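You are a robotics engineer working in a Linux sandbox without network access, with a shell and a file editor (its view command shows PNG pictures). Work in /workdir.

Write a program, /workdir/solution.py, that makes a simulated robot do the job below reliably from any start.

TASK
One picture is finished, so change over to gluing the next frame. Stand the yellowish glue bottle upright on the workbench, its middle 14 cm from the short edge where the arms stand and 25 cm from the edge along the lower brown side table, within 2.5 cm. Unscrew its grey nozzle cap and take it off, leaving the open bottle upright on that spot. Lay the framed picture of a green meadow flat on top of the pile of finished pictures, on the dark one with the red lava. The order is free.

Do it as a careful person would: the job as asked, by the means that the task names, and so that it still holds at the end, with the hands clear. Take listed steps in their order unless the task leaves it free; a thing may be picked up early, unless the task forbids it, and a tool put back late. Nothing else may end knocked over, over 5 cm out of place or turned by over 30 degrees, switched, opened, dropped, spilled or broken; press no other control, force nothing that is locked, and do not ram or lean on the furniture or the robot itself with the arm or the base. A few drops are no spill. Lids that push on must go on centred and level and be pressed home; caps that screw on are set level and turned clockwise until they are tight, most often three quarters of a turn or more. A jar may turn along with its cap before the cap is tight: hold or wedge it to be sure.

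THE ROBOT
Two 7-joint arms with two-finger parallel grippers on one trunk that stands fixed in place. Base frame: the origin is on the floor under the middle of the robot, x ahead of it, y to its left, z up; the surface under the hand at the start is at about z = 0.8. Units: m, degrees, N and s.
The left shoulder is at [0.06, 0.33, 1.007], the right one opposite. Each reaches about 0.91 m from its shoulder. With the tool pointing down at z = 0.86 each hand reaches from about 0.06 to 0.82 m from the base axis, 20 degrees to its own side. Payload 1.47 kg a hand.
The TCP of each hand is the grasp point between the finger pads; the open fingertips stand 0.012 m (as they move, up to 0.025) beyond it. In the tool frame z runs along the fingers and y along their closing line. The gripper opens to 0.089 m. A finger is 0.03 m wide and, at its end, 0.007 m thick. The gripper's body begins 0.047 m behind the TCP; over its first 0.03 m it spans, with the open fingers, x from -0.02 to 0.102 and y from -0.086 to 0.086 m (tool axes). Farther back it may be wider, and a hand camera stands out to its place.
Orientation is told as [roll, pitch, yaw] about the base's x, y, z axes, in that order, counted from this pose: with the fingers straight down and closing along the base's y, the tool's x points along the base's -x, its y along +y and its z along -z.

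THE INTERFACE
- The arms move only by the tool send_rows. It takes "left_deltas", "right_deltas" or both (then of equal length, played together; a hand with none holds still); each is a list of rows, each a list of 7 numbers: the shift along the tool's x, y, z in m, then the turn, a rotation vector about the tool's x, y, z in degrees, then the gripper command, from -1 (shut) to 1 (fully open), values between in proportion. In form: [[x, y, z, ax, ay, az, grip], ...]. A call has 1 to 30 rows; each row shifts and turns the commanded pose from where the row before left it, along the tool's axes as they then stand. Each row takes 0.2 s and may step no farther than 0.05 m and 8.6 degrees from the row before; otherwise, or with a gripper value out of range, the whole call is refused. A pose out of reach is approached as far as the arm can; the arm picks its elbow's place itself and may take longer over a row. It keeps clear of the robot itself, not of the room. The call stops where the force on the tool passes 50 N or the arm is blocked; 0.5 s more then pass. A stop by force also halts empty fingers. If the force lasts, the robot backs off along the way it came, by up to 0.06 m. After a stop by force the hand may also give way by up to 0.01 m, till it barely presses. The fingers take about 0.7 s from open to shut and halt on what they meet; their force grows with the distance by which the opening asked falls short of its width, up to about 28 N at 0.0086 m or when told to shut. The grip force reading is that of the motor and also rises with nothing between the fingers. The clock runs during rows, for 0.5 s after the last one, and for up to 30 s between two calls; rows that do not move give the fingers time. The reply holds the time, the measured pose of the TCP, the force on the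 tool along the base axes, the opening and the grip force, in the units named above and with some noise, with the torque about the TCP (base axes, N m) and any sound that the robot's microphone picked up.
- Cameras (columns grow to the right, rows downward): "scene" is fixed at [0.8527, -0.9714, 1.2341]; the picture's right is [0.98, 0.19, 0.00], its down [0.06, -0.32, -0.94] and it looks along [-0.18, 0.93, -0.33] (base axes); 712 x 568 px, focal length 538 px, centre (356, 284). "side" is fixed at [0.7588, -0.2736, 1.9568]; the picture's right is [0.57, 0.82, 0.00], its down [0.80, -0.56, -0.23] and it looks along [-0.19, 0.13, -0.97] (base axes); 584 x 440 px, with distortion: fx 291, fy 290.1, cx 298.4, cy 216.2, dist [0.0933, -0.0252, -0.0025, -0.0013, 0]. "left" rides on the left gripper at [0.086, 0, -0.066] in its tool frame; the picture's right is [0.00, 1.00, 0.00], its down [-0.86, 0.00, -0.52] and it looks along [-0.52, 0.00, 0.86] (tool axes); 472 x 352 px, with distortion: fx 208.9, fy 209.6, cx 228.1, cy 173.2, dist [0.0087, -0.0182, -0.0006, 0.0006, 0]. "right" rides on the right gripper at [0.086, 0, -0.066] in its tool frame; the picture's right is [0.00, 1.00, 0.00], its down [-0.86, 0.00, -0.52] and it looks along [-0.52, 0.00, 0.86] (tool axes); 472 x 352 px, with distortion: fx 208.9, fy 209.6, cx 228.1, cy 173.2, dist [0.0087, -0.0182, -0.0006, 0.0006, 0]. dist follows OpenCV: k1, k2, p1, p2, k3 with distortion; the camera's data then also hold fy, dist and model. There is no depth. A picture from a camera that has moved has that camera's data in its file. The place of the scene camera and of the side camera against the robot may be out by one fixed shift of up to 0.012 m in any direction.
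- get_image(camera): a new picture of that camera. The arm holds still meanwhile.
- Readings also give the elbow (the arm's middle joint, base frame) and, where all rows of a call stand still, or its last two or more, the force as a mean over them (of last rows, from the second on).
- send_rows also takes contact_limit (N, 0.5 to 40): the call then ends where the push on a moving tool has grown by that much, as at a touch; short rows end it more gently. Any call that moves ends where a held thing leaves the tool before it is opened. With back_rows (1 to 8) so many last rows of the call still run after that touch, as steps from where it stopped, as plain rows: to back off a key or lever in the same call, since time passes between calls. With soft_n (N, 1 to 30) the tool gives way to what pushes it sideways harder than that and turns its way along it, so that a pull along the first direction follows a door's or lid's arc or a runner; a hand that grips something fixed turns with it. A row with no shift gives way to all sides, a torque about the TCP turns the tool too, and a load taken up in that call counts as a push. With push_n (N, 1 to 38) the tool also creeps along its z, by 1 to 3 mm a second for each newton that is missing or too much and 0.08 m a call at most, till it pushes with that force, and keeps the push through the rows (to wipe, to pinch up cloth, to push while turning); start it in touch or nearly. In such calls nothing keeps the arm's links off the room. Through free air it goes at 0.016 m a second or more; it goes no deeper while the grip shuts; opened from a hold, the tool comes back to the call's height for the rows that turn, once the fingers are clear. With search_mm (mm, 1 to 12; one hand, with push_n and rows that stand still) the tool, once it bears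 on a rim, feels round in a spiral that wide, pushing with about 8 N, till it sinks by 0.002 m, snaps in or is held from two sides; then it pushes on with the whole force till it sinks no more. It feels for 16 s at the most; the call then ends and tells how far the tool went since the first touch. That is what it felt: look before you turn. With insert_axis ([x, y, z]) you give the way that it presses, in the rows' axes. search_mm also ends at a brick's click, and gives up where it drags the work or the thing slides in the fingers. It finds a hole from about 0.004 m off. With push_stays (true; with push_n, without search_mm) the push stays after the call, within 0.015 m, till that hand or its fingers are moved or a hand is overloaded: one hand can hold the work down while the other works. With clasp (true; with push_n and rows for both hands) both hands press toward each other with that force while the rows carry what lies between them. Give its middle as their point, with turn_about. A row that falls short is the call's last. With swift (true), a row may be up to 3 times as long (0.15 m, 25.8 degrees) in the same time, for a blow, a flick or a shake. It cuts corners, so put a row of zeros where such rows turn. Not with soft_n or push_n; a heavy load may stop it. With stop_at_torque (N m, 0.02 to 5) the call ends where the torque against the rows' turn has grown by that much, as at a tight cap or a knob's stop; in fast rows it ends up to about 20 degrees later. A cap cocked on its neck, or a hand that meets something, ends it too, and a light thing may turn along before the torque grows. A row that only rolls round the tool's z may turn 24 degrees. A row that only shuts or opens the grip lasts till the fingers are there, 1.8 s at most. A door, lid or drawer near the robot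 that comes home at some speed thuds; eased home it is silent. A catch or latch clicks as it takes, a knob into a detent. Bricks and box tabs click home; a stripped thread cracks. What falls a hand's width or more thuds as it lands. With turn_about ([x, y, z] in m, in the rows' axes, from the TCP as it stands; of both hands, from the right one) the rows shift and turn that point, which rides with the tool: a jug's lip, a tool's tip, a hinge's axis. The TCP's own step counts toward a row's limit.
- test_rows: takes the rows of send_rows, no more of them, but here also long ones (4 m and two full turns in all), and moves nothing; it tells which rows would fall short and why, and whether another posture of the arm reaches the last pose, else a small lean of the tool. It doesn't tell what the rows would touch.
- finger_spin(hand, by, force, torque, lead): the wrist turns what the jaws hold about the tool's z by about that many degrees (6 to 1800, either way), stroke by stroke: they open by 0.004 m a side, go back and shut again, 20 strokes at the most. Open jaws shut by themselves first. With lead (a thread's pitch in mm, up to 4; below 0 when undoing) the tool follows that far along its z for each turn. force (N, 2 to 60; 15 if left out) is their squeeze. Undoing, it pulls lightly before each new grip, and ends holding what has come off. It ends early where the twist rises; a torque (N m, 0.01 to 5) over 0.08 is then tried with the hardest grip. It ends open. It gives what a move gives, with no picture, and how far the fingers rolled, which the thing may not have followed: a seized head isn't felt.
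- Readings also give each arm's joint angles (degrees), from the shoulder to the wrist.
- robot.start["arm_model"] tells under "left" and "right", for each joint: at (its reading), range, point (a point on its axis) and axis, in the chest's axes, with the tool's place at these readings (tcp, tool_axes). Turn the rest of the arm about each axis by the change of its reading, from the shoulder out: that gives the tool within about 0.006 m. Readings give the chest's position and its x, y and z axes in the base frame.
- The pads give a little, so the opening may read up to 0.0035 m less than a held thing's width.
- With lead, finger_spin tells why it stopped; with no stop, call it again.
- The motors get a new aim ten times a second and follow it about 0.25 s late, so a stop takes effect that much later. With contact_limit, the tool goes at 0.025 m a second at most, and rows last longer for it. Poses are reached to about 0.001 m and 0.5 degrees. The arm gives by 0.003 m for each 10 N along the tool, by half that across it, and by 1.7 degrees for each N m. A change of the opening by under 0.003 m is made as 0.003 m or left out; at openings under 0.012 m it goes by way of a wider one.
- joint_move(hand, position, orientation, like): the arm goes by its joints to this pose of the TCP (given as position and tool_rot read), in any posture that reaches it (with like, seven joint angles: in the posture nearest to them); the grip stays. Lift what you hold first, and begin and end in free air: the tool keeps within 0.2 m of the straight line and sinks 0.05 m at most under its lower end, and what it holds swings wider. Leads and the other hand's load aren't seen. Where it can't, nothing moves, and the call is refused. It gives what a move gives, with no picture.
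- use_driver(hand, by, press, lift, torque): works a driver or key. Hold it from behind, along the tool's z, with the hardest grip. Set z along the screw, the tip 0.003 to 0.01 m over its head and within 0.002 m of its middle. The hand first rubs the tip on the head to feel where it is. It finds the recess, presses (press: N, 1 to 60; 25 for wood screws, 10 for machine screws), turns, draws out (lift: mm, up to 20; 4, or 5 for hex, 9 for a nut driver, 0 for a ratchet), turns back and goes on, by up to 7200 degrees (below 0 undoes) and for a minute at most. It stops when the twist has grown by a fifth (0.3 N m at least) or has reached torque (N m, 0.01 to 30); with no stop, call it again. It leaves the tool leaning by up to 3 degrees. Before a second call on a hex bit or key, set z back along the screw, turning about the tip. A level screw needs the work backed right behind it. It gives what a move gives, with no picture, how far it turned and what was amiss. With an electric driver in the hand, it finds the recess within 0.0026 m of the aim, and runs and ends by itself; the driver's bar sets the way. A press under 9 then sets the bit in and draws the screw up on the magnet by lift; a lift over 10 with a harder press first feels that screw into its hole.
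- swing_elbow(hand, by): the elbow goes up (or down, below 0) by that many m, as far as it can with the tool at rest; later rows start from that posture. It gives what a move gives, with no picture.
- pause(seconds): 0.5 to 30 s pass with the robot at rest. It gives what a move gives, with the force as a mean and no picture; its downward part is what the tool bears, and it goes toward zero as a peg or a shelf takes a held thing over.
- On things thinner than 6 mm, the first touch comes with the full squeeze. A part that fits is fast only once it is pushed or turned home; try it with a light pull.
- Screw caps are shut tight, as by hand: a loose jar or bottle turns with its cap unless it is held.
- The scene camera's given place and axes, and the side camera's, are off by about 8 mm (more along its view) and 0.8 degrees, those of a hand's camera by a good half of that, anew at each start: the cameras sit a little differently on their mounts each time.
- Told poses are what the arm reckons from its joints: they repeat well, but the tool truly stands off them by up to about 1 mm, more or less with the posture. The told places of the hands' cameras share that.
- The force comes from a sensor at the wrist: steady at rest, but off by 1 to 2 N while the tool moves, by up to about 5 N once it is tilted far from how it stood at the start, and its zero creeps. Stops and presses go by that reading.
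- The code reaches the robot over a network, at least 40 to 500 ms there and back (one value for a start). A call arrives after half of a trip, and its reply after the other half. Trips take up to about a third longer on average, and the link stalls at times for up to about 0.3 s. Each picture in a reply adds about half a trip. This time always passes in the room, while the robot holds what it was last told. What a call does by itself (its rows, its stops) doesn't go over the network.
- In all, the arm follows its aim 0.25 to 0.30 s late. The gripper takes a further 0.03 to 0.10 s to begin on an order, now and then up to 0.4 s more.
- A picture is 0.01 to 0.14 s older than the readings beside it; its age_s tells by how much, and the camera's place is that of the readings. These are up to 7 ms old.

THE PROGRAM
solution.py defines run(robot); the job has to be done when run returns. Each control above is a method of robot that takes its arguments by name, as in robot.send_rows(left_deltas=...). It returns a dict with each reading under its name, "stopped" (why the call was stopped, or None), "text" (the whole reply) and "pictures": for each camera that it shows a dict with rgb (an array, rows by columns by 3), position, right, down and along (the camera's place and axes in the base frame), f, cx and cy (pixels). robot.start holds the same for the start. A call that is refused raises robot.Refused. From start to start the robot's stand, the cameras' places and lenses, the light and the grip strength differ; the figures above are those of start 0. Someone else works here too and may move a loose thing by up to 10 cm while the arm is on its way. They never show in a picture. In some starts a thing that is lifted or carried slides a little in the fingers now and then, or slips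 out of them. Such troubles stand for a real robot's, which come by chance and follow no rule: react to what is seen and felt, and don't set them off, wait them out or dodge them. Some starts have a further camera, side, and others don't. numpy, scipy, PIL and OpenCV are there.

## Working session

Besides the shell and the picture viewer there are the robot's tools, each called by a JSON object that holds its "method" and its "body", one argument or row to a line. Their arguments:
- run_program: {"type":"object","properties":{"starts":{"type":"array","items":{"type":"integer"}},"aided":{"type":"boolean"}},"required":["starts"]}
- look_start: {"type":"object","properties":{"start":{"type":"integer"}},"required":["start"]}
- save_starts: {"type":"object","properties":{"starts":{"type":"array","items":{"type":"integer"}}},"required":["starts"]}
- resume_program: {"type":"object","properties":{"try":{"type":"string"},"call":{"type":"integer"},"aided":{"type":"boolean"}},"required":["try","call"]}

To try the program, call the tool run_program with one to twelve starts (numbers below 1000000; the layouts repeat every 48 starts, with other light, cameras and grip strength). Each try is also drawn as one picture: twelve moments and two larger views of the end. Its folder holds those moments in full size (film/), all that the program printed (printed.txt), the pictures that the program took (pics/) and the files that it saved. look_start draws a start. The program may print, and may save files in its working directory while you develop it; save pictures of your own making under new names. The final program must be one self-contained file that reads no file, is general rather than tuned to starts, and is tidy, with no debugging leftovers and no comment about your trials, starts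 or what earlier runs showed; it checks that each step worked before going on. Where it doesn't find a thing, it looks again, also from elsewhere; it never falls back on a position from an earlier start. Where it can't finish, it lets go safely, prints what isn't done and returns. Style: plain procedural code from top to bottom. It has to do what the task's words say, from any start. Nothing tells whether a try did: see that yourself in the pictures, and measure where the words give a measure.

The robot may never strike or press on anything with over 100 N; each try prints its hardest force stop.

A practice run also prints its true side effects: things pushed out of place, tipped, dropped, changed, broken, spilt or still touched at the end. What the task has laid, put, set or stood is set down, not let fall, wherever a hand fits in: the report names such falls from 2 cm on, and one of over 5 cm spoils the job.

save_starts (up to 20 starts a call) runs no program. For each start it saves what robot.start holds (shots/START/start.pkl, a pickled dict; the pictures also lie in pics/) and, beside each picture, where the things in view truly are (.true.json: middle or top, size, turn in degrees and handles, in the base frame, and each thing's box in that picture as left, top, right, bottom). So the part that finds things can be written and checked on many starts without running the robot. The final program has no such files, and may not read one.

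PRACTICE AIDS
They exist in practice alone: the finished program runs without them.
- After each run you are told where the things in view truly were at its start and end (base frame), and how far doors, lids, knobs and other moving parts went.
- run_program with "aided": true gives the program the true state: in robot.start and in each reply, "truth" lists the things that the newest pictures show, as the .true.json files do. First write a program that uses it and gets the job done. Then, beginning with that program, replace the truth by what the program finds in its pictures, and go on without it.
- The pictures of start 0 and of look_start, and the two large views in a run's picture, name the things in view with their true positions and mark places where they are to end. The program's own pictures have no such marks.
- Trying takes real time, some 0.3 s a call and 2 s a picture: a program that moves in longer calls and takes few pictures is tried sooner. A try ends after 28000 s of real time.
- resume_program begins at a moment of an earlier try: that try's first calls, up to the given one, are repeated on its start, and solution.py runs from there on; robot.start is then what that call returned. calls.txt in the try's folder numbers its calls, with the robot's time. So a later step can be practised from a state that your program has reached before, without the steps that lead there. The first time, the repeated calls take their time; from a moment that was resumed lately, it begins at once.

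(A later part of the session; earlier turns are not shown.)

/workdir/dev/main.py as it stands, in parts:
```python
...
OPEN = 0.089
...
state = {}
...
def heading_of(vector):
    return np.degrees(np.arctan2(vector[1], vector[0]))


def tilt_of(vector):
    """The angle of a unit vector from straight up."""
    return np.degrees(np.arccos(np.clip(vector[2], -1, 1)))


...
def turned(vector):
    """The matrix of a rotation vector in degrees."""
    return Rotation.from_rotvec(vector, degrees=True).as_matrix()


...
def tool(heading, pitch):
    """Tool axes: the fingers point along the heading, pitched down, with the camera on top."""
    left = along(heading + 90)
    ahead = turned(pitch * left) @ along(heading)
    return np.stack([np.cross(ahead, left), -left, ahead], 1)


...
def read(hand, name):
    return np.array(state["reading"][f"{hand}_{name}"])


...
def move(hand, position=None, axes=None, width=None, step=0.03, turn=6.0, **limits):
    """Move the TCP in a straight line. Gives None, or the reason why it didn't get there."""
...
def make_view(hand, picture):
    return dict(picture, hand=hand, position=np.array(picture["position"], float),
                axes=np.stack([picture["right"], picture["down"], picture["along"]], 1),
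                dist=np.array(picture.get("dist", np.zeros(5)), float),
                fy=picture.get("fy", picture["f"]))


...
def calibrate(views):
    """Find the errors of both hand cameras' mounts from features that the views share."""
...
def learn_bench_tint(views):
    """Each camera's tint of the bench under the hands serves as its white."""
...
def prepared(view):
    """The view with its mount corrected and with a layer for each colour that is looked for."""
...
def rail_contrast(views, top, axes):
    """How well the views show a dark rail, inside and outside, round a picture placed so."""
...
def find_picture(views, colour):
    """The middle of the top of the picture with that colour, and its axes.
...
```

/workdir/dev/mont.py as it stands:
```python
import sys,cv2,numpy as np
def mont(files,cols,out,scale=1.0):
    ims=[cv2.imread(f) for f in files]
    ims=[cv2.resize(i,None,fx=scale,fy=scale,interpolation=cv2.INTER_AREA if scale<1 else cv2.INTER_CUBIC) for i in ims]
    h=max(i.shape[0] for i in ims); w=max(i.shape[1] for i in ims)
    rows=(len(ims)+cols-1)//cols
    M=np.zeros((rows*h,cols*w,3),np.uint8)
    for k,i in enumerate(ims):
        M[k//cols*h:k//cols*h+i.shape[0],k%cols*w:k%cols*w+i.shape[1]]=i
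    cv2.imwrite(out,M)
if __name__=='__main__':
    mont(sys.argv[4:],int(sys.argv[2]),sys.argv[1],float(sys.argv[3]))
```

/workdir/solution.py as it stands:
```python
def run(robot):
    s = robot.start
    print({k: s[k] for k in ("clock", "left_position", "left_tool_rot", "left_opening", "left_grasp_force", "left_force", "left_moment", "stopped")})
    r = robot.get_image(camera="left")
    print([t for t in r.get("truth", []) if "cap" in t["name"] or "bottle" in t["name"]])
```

View /workdir/dev/m.png

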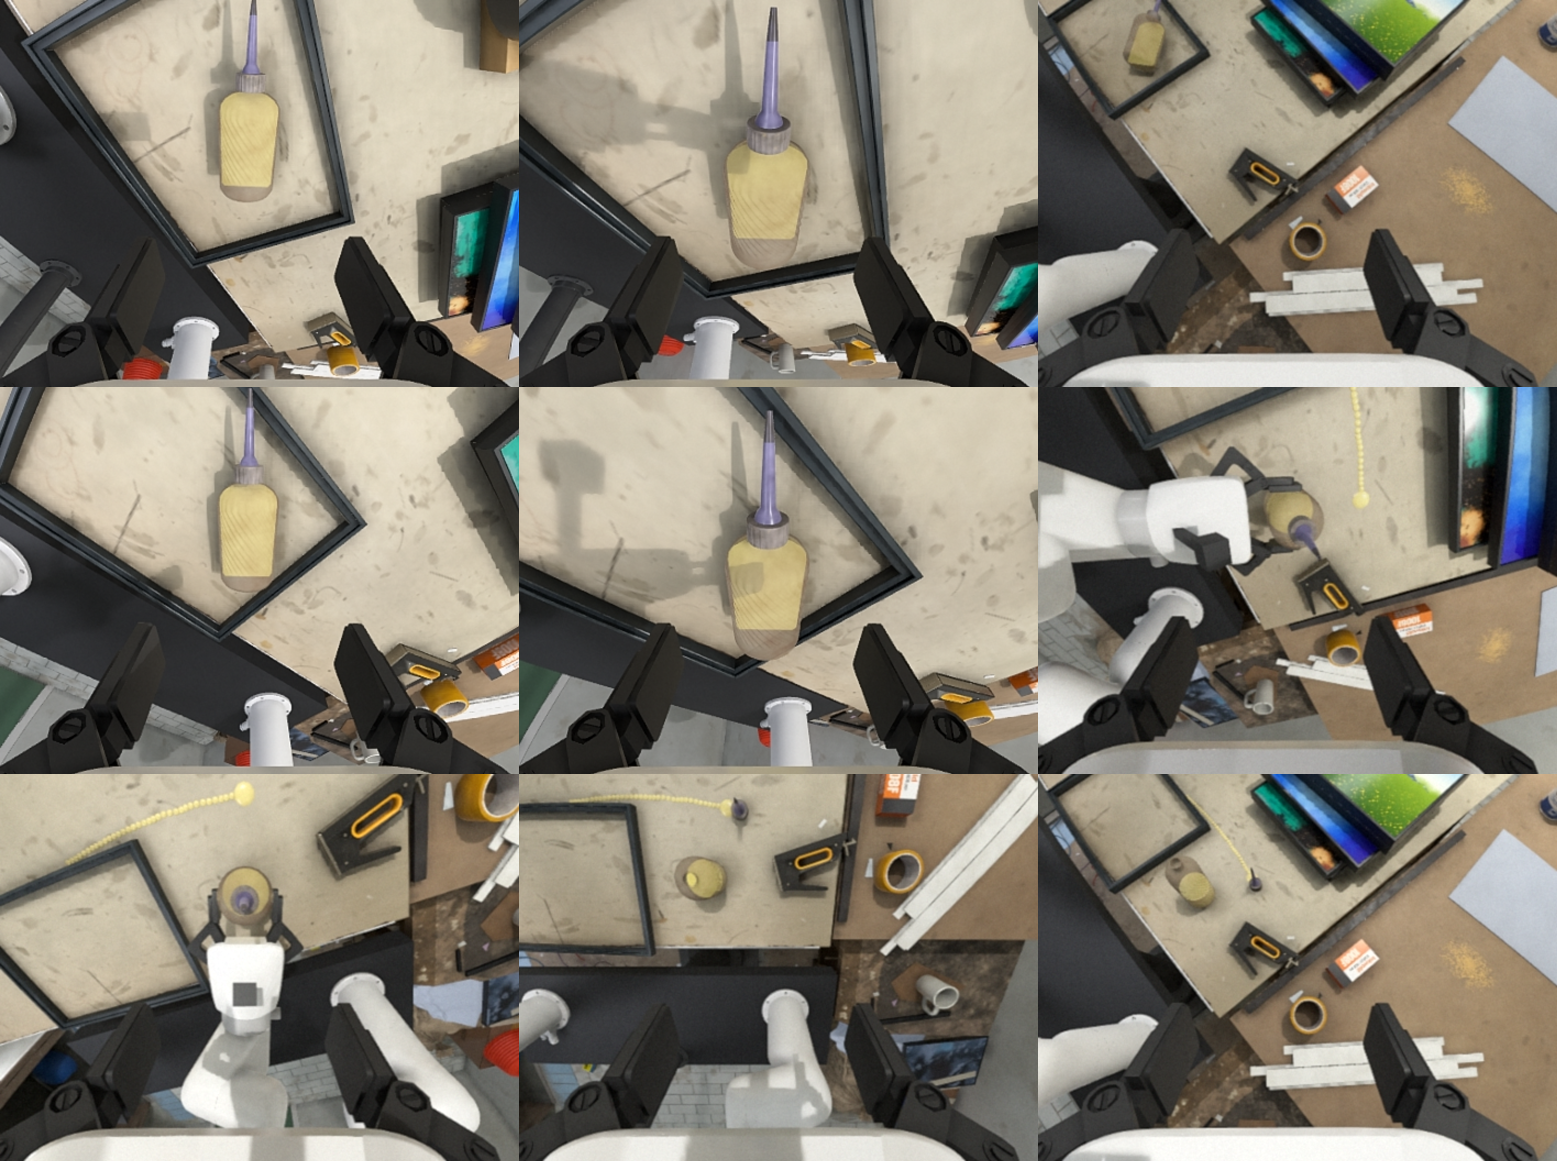

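{"method": "resume_program", "body": {
  "try": "036_start107890",
  "call": 90,
  "aided": true
}}

```text
start 107890: the program ran to its end; ended at 190 s after 1 calls; force stops 0; side effects: glue bottle is still touched; picture: runs/038_start107890/film.png
truly, at the start (base frame, m): glue bottle middle [0.425, 0.146, 0.834], turned -26.0 degrees; workbench front top [0.44, -0.03, 0.8], turned -90.0 degrees; framed meadow picture middle [0.73, 0.19, 0.877], turned -90.0 degrees; framed volcano picture middle [0.878, -0.202, 0.877], turned -86.0 degrees; nozzle cap middle [0.465, 0.229, 0.834], turned -26.0 degrees; empty picture frame middle [0.388, 0.144, 0.811], turned -92.0 degrees; staple gun middle [0.426, -0.366, 0.811], turned -73.0 degrees; pine test block middle [0.73, 0.19, 0.817], turned -90.0 degrees; staple gun lever middle [0.382, -0.368, 0.811], turned to -0.0 degrees (shut 0.0, open 26.0); staple magazine middle [0.462, -0.386, 0.811], slid to 0.0003 (shut 0.0, open 0.09); board offcut middle [0.493, -0.383, 0.801], turned -90.0 degrees
truly, at the end (base frame, m): glue bottle middle [0.422, 0.06, 0.869], turned 128.0 degrees; workbench front top [0.44, -0.03, 0.8], turned -90.0 degrees; framed meadow picture middle [0.88, -0.202, 0.899], turned -86.0 degrees; framed volcano picture middle [0.878, -0.202, 0.877], turned -86.0 degrees; nozzle cap middle [0.491, 0.12, 0.862], turned 128.0 degrees; empty picture frame middle [0.388, 0.139, 0.811], turned -92.0 degrees; duct tape middle [0.73, 0.19, 0.859], turned -90.0 degrees; pine test block middle [0.73, 0.19, 0.817], turned -90.0 degrees; magazine catch middle [0.456, -0.429, 0.811], turned to -0.0 degrees (shut 0.0, open 28.0); packing tape roll middle [0.411, -0.538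, 0.799], turned -90.0 degrees; staple gun lever middle [0.382, -0.368, 0.811], turned to -0.0 degrees (shut 0.0, open 26.0); staple magazine middle [0.462, -0.386, 0.811], slid to 0.0003 (shut 0.0, open 0.09); staple gun middle [0.426, -0.366, 0.811], turned -73.0 degrees; board offcut middle [0.419, -0.493, 0.776], turned -90.0 degrees; board offcut middle [0.493, -0.383, 0.801], turned -90.0 degrees; moulding chip middle [0.458, -0.525, 0.777], turned -90.0 degrees
truly, parts that move: staple gun lever turns from 0 (shut) to 26 (open) degrees: -0 at the start, -0 to -0 on the way, -0 at the end; staple magazine slides from 0 (shut) to 90 (open) mm: 0.3 at the start, 0.3 to 0.3 on the way, 0.3 at the end; magazine catch turns from 0 (shut) to 28 (open) degrees: -0 at the start, -0 to -0 on the way, -0 at the end
{'clock': 189.7, 'left_position': [0.4251, 0.0631, 0.8792], 'left_tool_rot': [-0.1, -10.2, -139.4], 'left_opening': 0.0672, 'left_grasp_force': 28.0, 'left_force': [0.0, 0.3, -1.9], 'left_moment': [-0.05, -0.02, 0.01], 'stopped': None}
[{'name': 'glue bottle', 'centre': [0.422, 0.06, 0.869], 'size': [0.068, 0.068, 0.132], 'yaw': 128.0, 'tilt': 94, 'foot_top_z': [0.817, 0.921]}, {'name': 'nozzle cap', 'centre': [0.491, 0.12, 0.862], 'size': [0.03, 0.03, 0.076], 'yaw': 128.0, 'tilt': 94, 'foot_top_z': [0.839, 0.886]}]
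```

{"method": "resume_program", "body": {
  "try": "036_start107890",
  "call": 91,
  "aided": true
}}

```text
start 107890: the program ran to its end; ended at 193 s after 1 calls; force stops 0; side effects: glue bottle is still touched; picture: runs/039_start107890/film.png
truly, at the start (base frame, m): glue bottle middle [0.425, 0.146, 0.834], turned -26.0 degrees; workbench front top [0.44, -0.03, 0.8], turned -90.0 degrees; framed meadow picture middle [0.73, 0.19, 0.877], turned -90.0 degrees; framed volcano picture middle [0.878, -0.202, 0.877], turned -86.0 degrees; nozzle cap middle [0.465, 0.229, 0.834], turned -26.0 degrees; empty picture frame middle [0.388, 0.144, 0.811], turned -92.0 degrees; staple gun middle [0.426, -0.366, 0.811], turned -73.0 degrees; pine test block middle [0.73, 0.19, 0.817], turned -90.0 degrees; staple gun lever middle [0.382, -0.368, 0.811], turned to -0.0 degrees (shut 0.0, open 26.0); staple magazine middle [0.462, -0.386, 0.811], slid to 0.0003 (shut 0.0, open 0.09); board offcut middle [0.493, -0.383, 0.801], turned -90.0 degrees
truly, at the end (base frame, m): glue bottle middle [0.396, -0.167, 0.874], turned 70.0 degrees; workbench front top [0.44, -0.03, 0.8], turned -90.0 degrees; framed meadow picture middle [0.88, -0.202, 0.899], turned -86.0 degrees; framed volcano picture middle [0.878, -0.202, 0.877], turned -86.0 degrees; nozzle cap middle [0.482, -0.198, 0.874], turned 70.0 degrees; staple gun middle [0.426, -0.366, 0.811], turned -73.0 degrees; staple gun lever middle [0.382, -0.368, 0.811], turned to -0.0 degrees (shut 0.0, open 26.0); staple magazine middle [0.462, -0.386, 0.811], slid to 0.0003 (shut 0.0, open 0.09); board offcut middle [0.493, -0.383, 0.801], turned -90.0 degrees; magazine catch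 middle [0.456, -0.429, 0.811], turned to -0.0 degrees (shut 0.0, open 28.0); empty picture frame middle [0.388, 0.139, 0.811], turned -92.0 degrees; board offcut middle [0.419, -0.493, 0.776], turned -90.0 degrees; moulding chip middle [0.458, -0.525, 0.777], turned -90.0 degrees; packing tape roll middle [0.411, -0.538, 0.799], turned -90.0 degrees; staple box middle [0.563, -0.518, 0.789], turned 179.0 degrees; moulding length middle [0.665, -0.449, 0.782], turned -1.0 degrees
truly, parts that move: staple gun lever turns from 0 (shut) to 26 (open) degrees: -0 at the start, -0 to -0 on the way, -0 at the end; staple magazine slides from 0 (shut) to 90 (open) mm: 0.3 at the start, 0.3 to 0.3 on the way, 0.3 at the end; magazine catch turns from 0 (shut) to 28 (open) degrees: -0 at the start, -0 to -0 on the way, -0 at the end
{'clock': 192.6, 'left_position': [0.3999, -0.17, 0.8794], 'left_tool_rot': [-0.2, -10.3, 160.2], 'left_opening': 0.0672, 'left_grasp_force': 27.9, 'left_force': [0.0, 0.1, -1.9], 'left_moment': [-0.03, -0.03, 0.03], 'stopped': None}
[{'name': 'glue bottle', 'centre': [0.396, -0.167, 0.873], 'size': [0.068, 0.068, 0.132], 'yaw': 70.0, 'tilt': 90, 'foot_top_z': [0.825, 0.921]}, {'name': 'nozzle cap', 'centre': [0.482, -0.198, 0.873], 'size': [0.03, 0.03, 0.076], 'yaw': 70.0, 'tilt': 90, 'foot_top_z': [0.852, 0.894]}]
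```

```bash
cd /workdir && cat dev/main.py > solution.py && cat >> solution.py <<'EOF'

def run(robot):
    state.update(robot=robot, reading=robot.start, width={"left": 0.0, "right": OPEN})
    def show(tag):
        r = robot.get_image(camera="left")
        print(tag, read("left", "opening"), read("left", "grasp_force"), [(t["centre"], t["tilt"]) for t in r["truth"] if t["name"] in ("glue bottle", "nozzle cap")])
    move("left", np.array([0.42, 0.05, 0.90]), tool(-20, 85))
    y = 0.0
    for pitch in (94, 96, 98, 100, 102, 105, 110):
        move("left", np.array([0.42, y, 0.90]), tool(-20, 85))
        move("left", None, tool(-20, pitch))
        robot.pause(seconds=3)
        show(pitch)
        move("left", None, tool(-20, 85))
        y -= 0.04
    move("left", np.array([0.35, -0.1, 1.0]), tool(-20, 75))
    robot.get_image(camera="left"); robot.get_image(camera="right")
EOF
```

```text
(no output)
```

{"method": "resume_program", "body": {
  "try": "024_start311",
  "call": 70,
  "aided": true
}}

```text
start 311: the program ran to its end; ended at 209 s after 39 calls; force stops 0; side effects: glue bottle is still touched; picture: runs/040_start311/film.png
truly, at the start (base frame, m): glue bottle middle [0.375, 0.146, 0.834], turned -26.0 degrees; workbench front top [0.39, -0.03, 0.8], turned -90.0 degrees; framed meadow picture middle [0.68, 0.19, 0.877], turned -90.0 degrees; framed volcano picture middle [0.828, -0.201, 0.877], turned -86.0 degrees; nozzle cap middle [0.414, 0.229, 0.834], turned -26.0 degrees; empty picture frame middle [0.337, 0.144, 0.811], turned -92.0 degrees; staple gun middle [0.376, -0.366, 0.811], turned -73.0 degrees; staple gun lever middle [0.332, -0.368, 0.811], turned to -0.0 degrees (shut 0.0, open 26.0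); staple magazine middle [0.412, -0.386, 0.811], slid to 0.0003 (shut 0.0, open 0.09); board offcut middle [0.443, -0.383, 0.801], turned -90.0 degrees; magazine catch middle [0.406, -0.429, 0.811], turned to -0.0 degrees (shut 0.0, open 28.0)
truly, at the end (base frame, m): glue bottle middle [0.347, -0.099, 0.993], turned 178.0 degrees; workbench front top [0.39, -0.03, 0.8], turned -90.0 degrees; framed meadow picture middle [0.828, -0.198, 0.899], turned -86.0 degrees; framed volcano picture middle [0.828, -0.202, 0.877], turned -86.0 degrees; nozzle cap middle [0.425, -0.127, 1.031], turned 178.0 degrees; empty picture frame middle [0.337, 0.144, 0.811], turned -92.0 degrees; staple gun middle [0.376, -0.366, 0.811], turned -73.0 degrees; staple gun lever middle [0.332, -0.368, 0.811], turned to -0.0 degrees (shut 0.0, open 26.0); staple magazine middle [0.412, -0.386, 0.811], slid to 0.0003 (shut 0.0, open 0.09); board offcut middle [0.443, -0.383, 0.801], turned -90.0 degrees; magazine catch middle [0.406, -0.429, 0.811], turned to -0.0 degrees (shut 0.0, open 28.0); packing tape roll middle [0.361, -0.538, 0.799], turned -90.0 degrees; board offcut middle [0.369, -0.493, 0.776], turned -90.0 degrees; staple box middle [0.513, -0.518, 0.789], turned 179.0 degrees
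truly, parts that move: staple gun lever turns from 0 (shut) to 26 (open) degrees: -0 at the start, -0 to -0 on the way, -0 at the end; staple magazine slides from 0 (shut) to 90 (open) mm: 0.3 at the start, 0.3 to 0.3 on the way, 0.3 at the end; magazine catch turns from 0 (shut) to 28 (open) degrees: -0 at the start, -0 to -0 on the way, -0 at the end
94 0.0673 27.7 [([0.416, 0.002, 0.895], 84), ([0.501, -0.029, 0.904], 84)]
96 0.0673 28.3 [([0.415, -0.038, 0.895], 86), ([0.501, -0.069, 0.901], 86)]
98 0.0673 28.0 [([0.415, -0.078, 0.895], 88), ([0.501, -0.109, 0.897], 88)]
100 0.0673 27.6 [([0.415, -0.117, 0.895], 90), ([0.501, -0.149, 0.895], 90)]
102 0.0673 27.7 [([0.415, -0.158, 0.895], 92), ([0.501, -0.189, 0.892], 92)]
105 0.0673 27.9 [([0.414, -0.199, 0.896], 95), ([0.5, -0.23, 0.888], 95)]
110 0.0673 27.4 [([0.415, -0.237, 0.895], 90), ([0.501, -0.268, 0.895], 90)]
```

```bash
cd /workdir && cat dev/main.py > solution.py && cat >> solution.py <<'EOF'

def run(robot):
    state.update(robot=robot, reading=robot.start, width={"left": 0.0, "right": OPEN})
    def show(tag):
        r = robot.get_image(camera="left")
        print(tag, read("left", "tool_rot"), read("left", "opening"), read("left", "grasp_force"), [(t["centre"], t["tilt"]) for t in r["truth"] if t["name"] in ("glue bottle", "nozzle cap")])
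    move("left", np.array([0.36, 0.05, 0.92]), tool(-20, 85))
    y = 0.0
    for pitch in (106, 108, 111, 115, 120, 126, 135):
        move("left", np.array([0.36, y, 0.92]), tool(-20, 85))
        print(move("left", None, tool(-20, pitch)))
        robot.pause(seconds=3)
        show(pitch)
        move("left", None, tool(-20, 85))
        y -= 0.035
    move("left", np.array([0.30, -0.0, 1.05]), tool(-20, 75))
    robot.get_image(camera="left"); robot.get_image(camera="right")
EOF
```

```text
(no output)
```

{"method": "resume_program", "body": {
  "try": "024_start311",
  "call": 70,
  "aided": true
}}

```text
start 311: the program ran to its end; ended at 216 s after 39 calls; force stops 0; side effects: harm booked: stray glue ml (glue bottle, law frame: 0 to 29.9); glue bottle is still touched; picture: runs/041_start311/film.png
truly, at the start (base frame, m): glue bottle middle [0.375, 0.146, 0.834], turned -26.0 degrees; workbench front top [0.39, -0.03, 0.8], turned -90.0 degrees; framed meadow picture middle [0.68, 0.19, 0.877], turned -90.0 degrees; framed volcano picture middle [0.828, -0.201, 0.877], turned -86.0 degrees; nozzle cap middle [0.414, 0.229, 0.834], turned -26.0 degrees; empty picture frame middle [0.337, 0.144, 0.811], turned -92.0 degrees; staple gun middle [0.376, -0.366, 0.811], turned -73.0 degrees; staple gun lever middle [0.332, -0.368, 0.811], turned to -0.0 degrees (shut 0.0, open 26.0); staple magazine middle [0.412, -0.386, 0.811], slid to 0.0003 (shut 0.0, open 0.09); board offcut middle [0.443, -0.383, 0.801], turned -90.0 degrees; magazine catch middle [0.406, -0.429, 0.811], turned to -0.0 degrees (shut 0.0, open 28.0)
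truly, at the end (base frame, m): glue bottle middle [0.297, 0.001, 1.043], turned 178.0 degrees; workbench front top [0.39, -0.03, 0.8], turned -90.0 degrees; framed meadow picture middle [0.828, -0.198, 0.899], turned -86.0 degrees; framed volcano picture middle [0.828, -0.202, 0.877], turned -86.0 degrees; nozzle cap middle [0.375, -0.028, 1.082], turned 178.0 degrees; empty picture frame middle [0.337, 0.144, 0.811], turned -92.0 degrees; magazine catch middle [0.406, -0.429, 0.811], turned to -0.0 degrees (shut 0.0, open 28.0); packing tape roll middle [0.361, -0.538, 0.799], turned -90.0 degrees; staple magazine middle [0.412, -0.386, 0.811], slid to 0.0003 (shut 0.0, open 0.09); staple gun lever middle [0.332, -0.368, 0.811], turned to -0.0 degrees (shut 0.0, open 26.0); staple gun middle [0.376, -0.366, 0.811], turned -73.0 degrees; board offcut middle [0.369, -0.493, 0.776], turned -90.0 degrees; staple box middle [0.513, -0.518, 0.789], turned 179.0 degrees
truly, parts that move: staple gun lever turns from 0 (shut) to 26 (open) degrees: -0 at the start, -0 to -0 on the way, -0 at the end; staple magazine slides from 0 (shut) to 90 (open) mm: 0.3 at the start, 0.3 to 0.3 on the way, 0.3 at the end; magazine catch turns from 0 (shut) to 28 (open) degrees: -0 at the start, -0 to -0 on the way, -0 at the end
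None
106 [  0.3 -16.3 160.2] 0.0673 27.6 [([0.354, 0.003, 0.916], 97), ([0.44, -0.028, 0.906], 97)]
None
108 [  0.  -17.9 160.2] 0.0673 28.1 [([0.355, -0.032, 0.916], 98), ([0.44, -0.063, 0.903], 98)]
None
111 [  0.  -20.9 160. ] 0.0673 27.5 [([0.355, -0.068, 0.916], 101), ([0.439, -0.099, 0.898], 101)]
None
115 [  0.2 -25.  160.1] 0.0673 28.0 [([0.355, -0.102, 0.917], 105), ([0.439, -0.132, 0.893], 105)]
None
120 [ 1.000e-01 -3.000e+01  1.599e+02] 0.0673 27.9 [([0.354, -0.137, 0.917], 110), ([0.435, -0.167, 0.886], 110)]
None
126 [  0.3 -33.6 159.8] 0.0673 27.8 [([0.353, -0.173, 0.918], 114), ([0.432, -0.201, 0.881], 114)]
the arm fell short
135 [ 1.000e-01 -2.510e+01  1.599e+02] 0.0673 27.9 [([0.354, -0.208, 0.916], 105), ([0.437, -0.238, 0.892], 105)]
```

```bash
cd /workdir && P=runs/041_start311/pics; ls $P/*.png | xargs -n1 basename | tr '\n' ' '; python3 dev/mont.py dev/m.png 3 1.0 $(ls $P/*_left.png | tail -8) $(ls $P/*_right.png | tail -1)
```

```text
097_left.png 103_left.png 109_left.png 115_left.png 121_left.png 127_left.png 133_left.png 136_left.png 137_right.png 
```

View /workdir/dev/m.png

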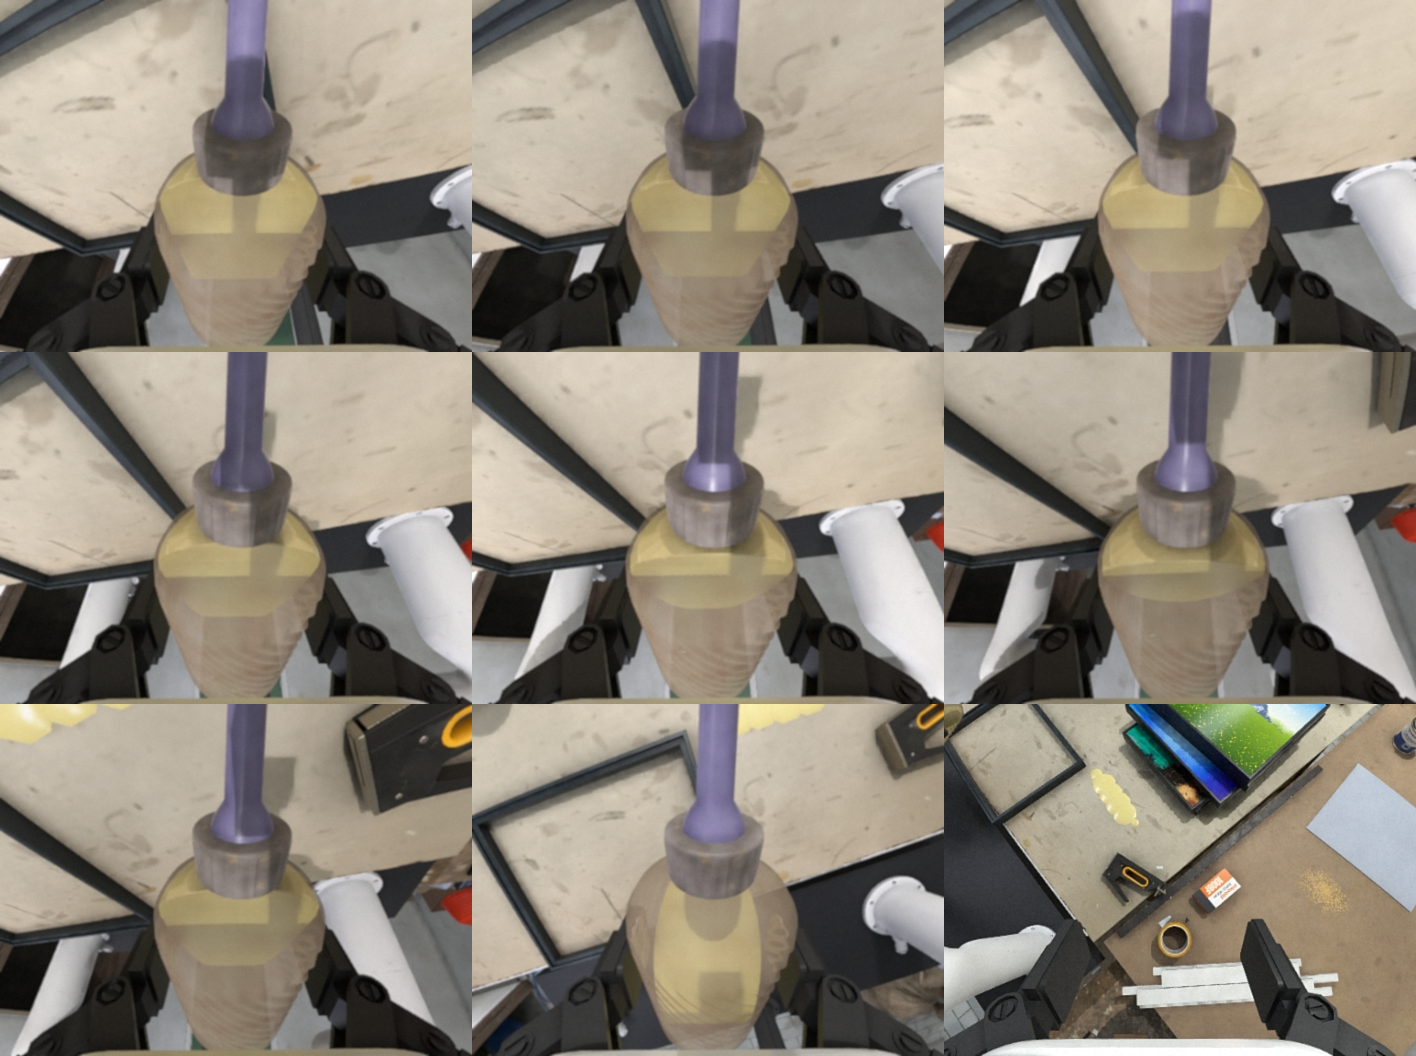

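```bash
cd /workdir && cat > solution.py <<'EOF'
def run(robot):
    s = robot.start
    print({k: s[k] for k in ("clock", "right_position", "right_tool_rot", "right_opening", "right_grasp_force", "right_force", "stopped")})
    r = robot.get_image(camera="left")
    print([(t["name"], t["centre"], t["yaw"], t["tilt"]) for t in r.get("truth", []) if "framed" in t["name"]])
EOF
P=runs/036_start85678/pics; ls $P/*.png | xargs -n1 basename | tr '\n' ' '; sed -n 75,95p runs/036_start85678/calls.txt | tr '\n' ';'
```

```text
000_left.png 000_right.png 000_scene.png 000_side.png 002_right.png 005_right.png 007_right.png 010_left.png 012_left.png 015_left.png 017_right.png 021_left.png 024_left.png 043_right.png 044_left.png 047_left.png 049_left.png 062_right.png 065_left.png 067_left.png 070_left.png 074_left.png 077_left.png 089_right.png 090_left.png 093_left.png 095_left.png 100_right.png 102_right.png 105_left.png 107_left.png 109_left.png 120_right.png 122_right.png 124_right.png 133_right.png 135_right.png 137_right.png 174_right.png 176_right.png 75 159.3 s joint_move;76 162.1 s joint_move;77 164.6 s joint_move;78 164.9 s get_image;79 167.5 s joint_move;80 167.7 s get_image;81 171.4 s joint_move;82 171.7 s get_image;83 175.2 s joint_move;84 175.4 s get_image;85 177.1 s send_rows;86 177.3 s get_image;87 179.4 s send_rows;88 182.5 s send_rows;89 184.4 s send_rows;90 185.6 s send_rows;91 189.4 s send_rows;92 192.6 s send_rows;93 195.8 s send_rows;94 198.5 s joint_move;95 198.7 s get_image;
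```

View /workdir/runs/036_start85678/film.png

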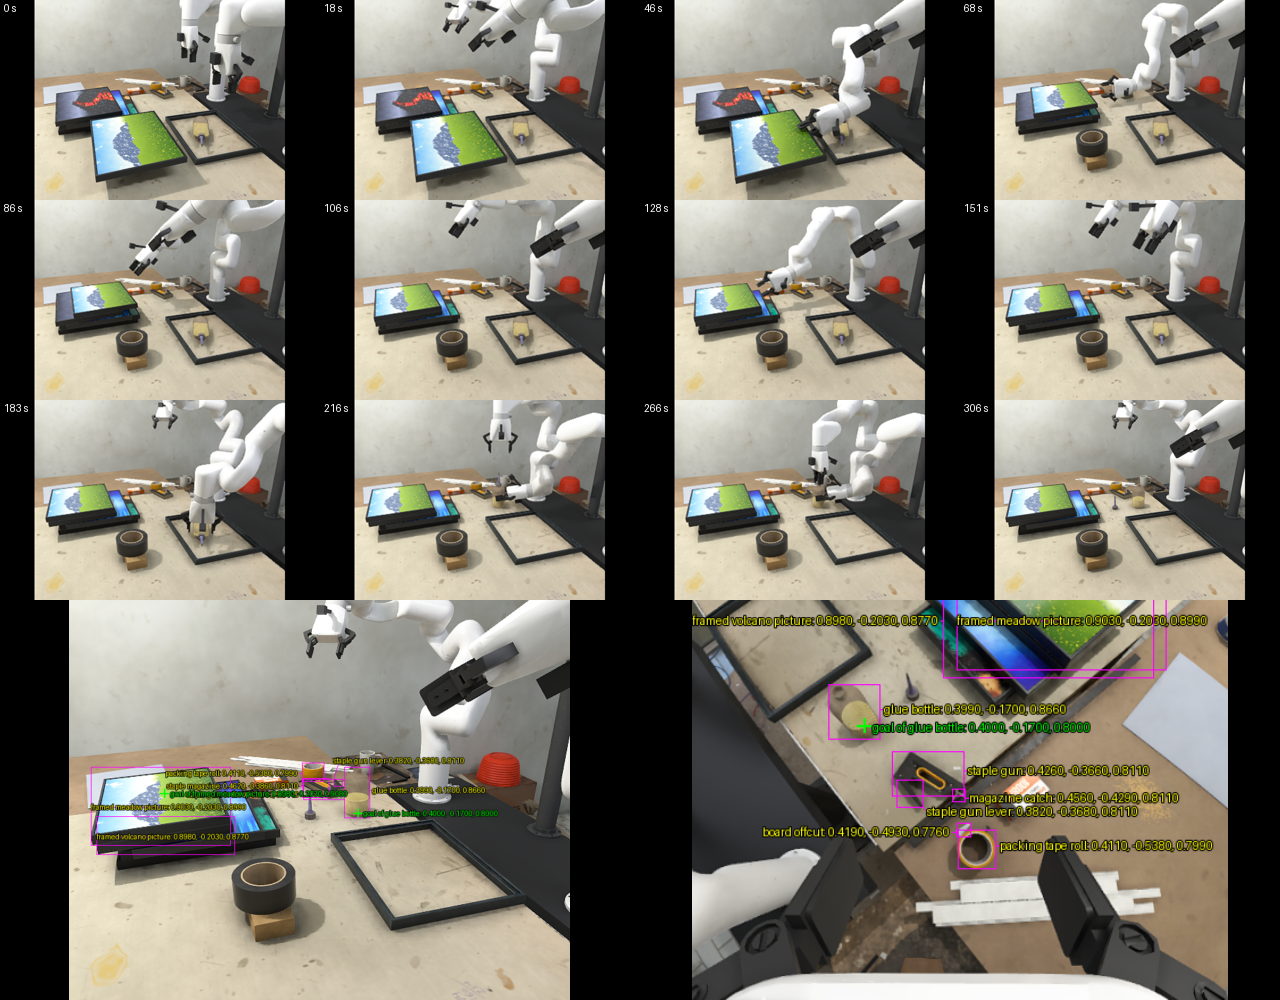

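{"method": "resume_program", "body": {
  "try": "036_start85678",
  "call": 38,
  "aided": true
}}

```text
start 85678: the program ran to its end; ended at 82 s after 1 calls; force stops 0; side effects: none; picture: runs/042_start85678/film.png
truly, at the start (base frame, m): glue bottle middle [0.425, 0.146, 0.834], turned -26.0 degrees; workbench front top [0.44, -0.03, 0.8], turned -90.0 degrees; framed meadow picture middle [0.73, 0.19, 0.877], turned -90.0 degrees; framed volcano picture middle [0.878, -0.202, 0.877], turned -86.0 degrees; nozzle cap middle [0.465, 0.229, 0.834], turned -26.0 degrees; empty picture frame middle [0.388, 0.144, 0.811], turned -92.0 degrees; staple gun middle [0.426, -0.366, 0.811], turned -73.0 degrees; staple gun lever middle [0.382, -0.368, 0.811], turned to -0.0 degrees (shut 0.0, open 26.0); staple magazine middle [0.462, -0.386, 0.811], slid to 0.0003 (shut 0.0, open 0.09); board offcut middle [0.493, -0.383, 0.801], turned -90.0 degrees; magazine catch middle [0.456, -0.429, 0.811], turned to -0.0 degrees (shut 0.0, open 28.0)
truly, at the end (base frame, m): glue bottle middle [0.425, 0.146, 0.834], turned -26.0 degrees; workbench front top [0.44, -0.03, 0.8], turned -90.0 degrees; framed meadow picture middle [0.804, -0.209, 0.899], turned -86.0 degrees; framed volcano picture middle [0.878, -0.202, 0.877], turned -86.0 degrees; duct tape middle [0.73, 0.19, 0.859], turned -90.0 degrees; nozzle cap middle [0.465, 0.229, 0.834], turned -26.0 degrees; framed night sky picture middle [0.827, -0.194, 0.855], turned -90.0 degrees; pine test block middle [0.73, 0.19, 0.817], turned -90.0 degrees; framed lagoon picture middle [0.818, -0.198, 0.833], turned -1.0 degrees; framed sunset picture middle [0.83, -0.2, 0.811], turned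 0.0 degrees; empty picture frame middle [0.388, 0.144, 0.811], turned -92.0 degrees
truly, parts that move: staple gun lever turns from 0 (shut) to 26 (open) degrees: -0 at the start, -0 to -0 on the way, -0 at the end; staple magazine slides from 0 (shut) to 90 (open) mm: 0.3 at the start, 0.3 to 0.3 on the way, 0.3 at the end; magazine catch turns from 0 (shut) to 28 (open) degrees: -0 at the start, -0 to -0 on the way, -0 at the end
{'clock': 81.6, 'right_position': [0.6201, -0.2002, 1.2002], 'right_tool_rot': [0.0, 39.9, 179.8], 'right_opening': 0.0888, 'right_grasp_force': 0.0, 'right_force': [-0.1, -0.1, -0.4], 'stopped': None}
[('framed meadow picture', [0.804, -0.209, 0.899], -86.0, 0), ('framed volcano picture', [0.878, -0.202, 0.877], -86.0, 0), ('framed night sky picture', [0.827, -0.194, 0.855], -90.0, 0), ('framed lagoon picture', [0.818, -0.198, 0.833], -1.0, 0), ('framed sunset picture', [0.83, -0.2, 0.811], 0.0, 0)]
```

{"method": "resume_program", "body": {
  "try": "036_start85678",
  "call": 54,
  "aided": true
}}

```text
start 85678: the program ran to its end; ended at 113 s after 1 calls; force stops 0; side effects: none; picture: runs/043_start85678/film.png
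truly, at the start (base frame, m): glue bottle middle [0.425, 0.146, 0.834], turned -26.0 degrees; workbench front top [0.44, -0.03, 0.8], turned -90.0 degrees; framed meadow picture middle [0.73, 0.19, 0.877], turned -90.0 degrees; framed volcano picture middle [0.878, -0.202, 0.877], turned -86.0 degrees; nozzle cap middle [0.465, 0.229, 0.834], turned -26.0 degrees; empty picture frame middle [0.388, 0.144, 0.811], turned -92.0 degrees; staple gun middle [0.426, -0.366, 0.811], turned -73.0 degrees; staple gun lever middle [0.382, -0.368, 0.811], turned to -0.0 degrees (shut 0.0, open 26.0); staple magazine middle [0.462, -0.386, 0.811], slid to 0.0003 (shut 0.0, open 0.09); board offcut middle [0.493, -0.383, 0.801], turned -90.0 degrees; magazine catch middle [0.456, -0.429, 0.811], turned to -0.0 degrees (shut 0.0, open 28.0)
truly, at the end (base frame, m): glue bottle middle [0.425, 0.146, 0.834], turned -26.0 degrees; workbench front top [0.44, -0.03, 0.8], turned -90.0 degrees; framed meadow picture middle [0.88, -0.202, 0.899], turned -86.0 degrees; framed volcano picture middle [0.878, -0.202, 0.877], turned -86.0 degrees; duct tape middle [0.73, 0.19, 0.859], turned -90.0 degrees; nozzle cap middle [0.465, 0.229, 0.834], turned -26.0 degrees; framed night sky picture middle [0.827, -0.194, 0.855], turned -90.0 degrees; pine test block middle [0.73, 0.19, 0.817], turned -90.0 degrees; framed lagoon picture middle [0.818, -0.198, 0.833], turned -1.0 degrees; framed sunset picture middle [0.83, -0.2, 0.811], turned 0.0 degrees; empty picture frame middle [0.388, 0.144, 0.811], turned -92.0 degrees
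truly, parts that move: staple gun lever turns from 0 (shut) to 26 (open) degrees: -0 at the start, -0 to -0 on the way, -0 at the end; staple magazine slides from 0 (shut) to 90 (open) mm: 0.3 at the start, 0.3 to 0.3 on the way, 0.3 at the end; magazine catch turns from 0 (shut) to 28 (open) degrees: -0 at the start, -0 to -0 on the way, -0 at the end
{'clock': 112.3, 'right_position': [0.6199, -0.1998, 1.2006], 'right_tool_rot': [0.1, 40.1, -180.0], 'right_opening': 0.0888, 'right_grasp_force': 0.0, 'right_force': [-0.1, -0.2, -0.2], 'stopped': None}
[('framed meadow picture', [0.88, -0.202, 0.899], -86.0, 0), ('framed volcano picture', [0.878, -0.202, 0.877], -86.0, 0), ('framed night sky picture', [0.827, -0.194, 0.855], -90.0, 0), ('framed lagoon picture', [0.818, -0.198, 0.833], -1.0, 0), ('framed sunset picture', [0.83, -0.2, 0.811], 0.0, 0)]
```

```bash
cd /workdir && cat runs/036_start85678/pics/062_right.json | head -c 900; echo; nproc; cat > dev/off.py <<'EOF'
import sys, glob, json, os, pickle, importlib.util, numpy as np, cv2
np.set_printoptions(precision=4, suppress=True, linewidth=200)
def load(path="/workdir/dev/main.py"):
    spec = importlib.util.spec_from_file_location("m", path); m = importlib.util.module_from_spec(spec); spec.loader.exec_module(m); return m
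def raw(m, run):
    out = []
    for f in sorted(glob.glob(run + "/pics/*.png")):
        hand = f[:-4].split("_")[-1]
        if hand not in ("left", "right"): continue
        d = json.load(open(f[:-4] + ".json")); d["rgb"] = cv2.imread(f)[..., ::-1].copy()
        out.append(m.make_view(hand, d))
    return out
def views(m, run):
    v = raw(m, run); c = "/workdir/dev/cache_" + os.path.basename(run) + ".pkl"
    if os.path.exists(c): m.state["mount"] = pickle.load(open(c, "rb"))
    else: m.calibrate(v[:9]); pickle.dump(m.state["mount"], open(c, "wb"))
    m.learn_bench_tint(v[:9])
    return v
EOF
cat > dev/t1.py <<'EOF'
from off import *
m = load(); v = views(m, "/workdir/runs/036_start85678")
print(m.state["mount"])
for name, sl, col in (("volc", slice(2, 9), "lava"), ("mead", slice(2, 9), "green"), ("laid", slice(11, 15), "green"), ("pushed", slice(15, 19), "green"), ("last", slice(21, 25), "green")):
    w = [m.prepared(x) for x in v[sl]]
    top, axes = m.find_picture(w, col)
    print(name, top - 0.011 * m.UP, m.heading_of(axes[:, 0]) - 90, m.tilt_of(axes[:, 2]), np.array([m.rail_contrast([x], top, axes) for x in w]))
    if name == "pushed":
        t = np.array([0.88, -0.202, 0.91]); a = m.turned(4 * m.UP)
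        print("  truth", np.array([m.rail_contrast([x], t, a) for x in w]))
EOF
cd dev && python3 t1.py
```

```text
{"position": [0.6434, -0.2005, 1.3075], "right": [-0.0017, -1.0, 0.0038], "down": [-0.9877, 0.0011, -0.156], "along": [0.156, -0.004, -0.9877], "f": 208.9, "cx": 228.1, "cy": 173.2, "fy": 209.6, "dist": [0.0087, -0.0182, -0.0006, 0.0006, 0], "model": "radial", "age_s": 0.04}
2
{'left': array([ 0.0004, -0.003 ,  0.0042, -0.5235,  0.0244, -0.0191]), 'right': array([ 0.0046,  0.0044, -0.0038,  0.038 , -0.6776,  0.4004])}
volc [ 0.8788 -0.203   0.8751] -86.17246347209196 0.0 [0.     0.1231 0.4883 0.2369 0.0921 0.3693 0.5004]
mead [0.7311 0.1888 0.8756] -90.02225398763115 8.537736462515939e-07 [0.     0.     0.4501 0.4003 0.6093 0.3005 0.3027]
laid [ 0.8051 -0.2088  0.8976] -86.44342615373411 8.537736462515939e-07 [0.495  0.2252 0.1043 0.3505]
pushed [ 0.8707 -0.1869  0.9101] -86.32715330013976 0.0 [0.2816 0.2484 0.1321 0.4296]
  truth [0.5555 0.2343 0.09   0.4479]
last [ 0.8991 -0.2031  0.8987] -88.89744373221573 0.0 [0.4031 0.171  0.1103 0.222 ]
```

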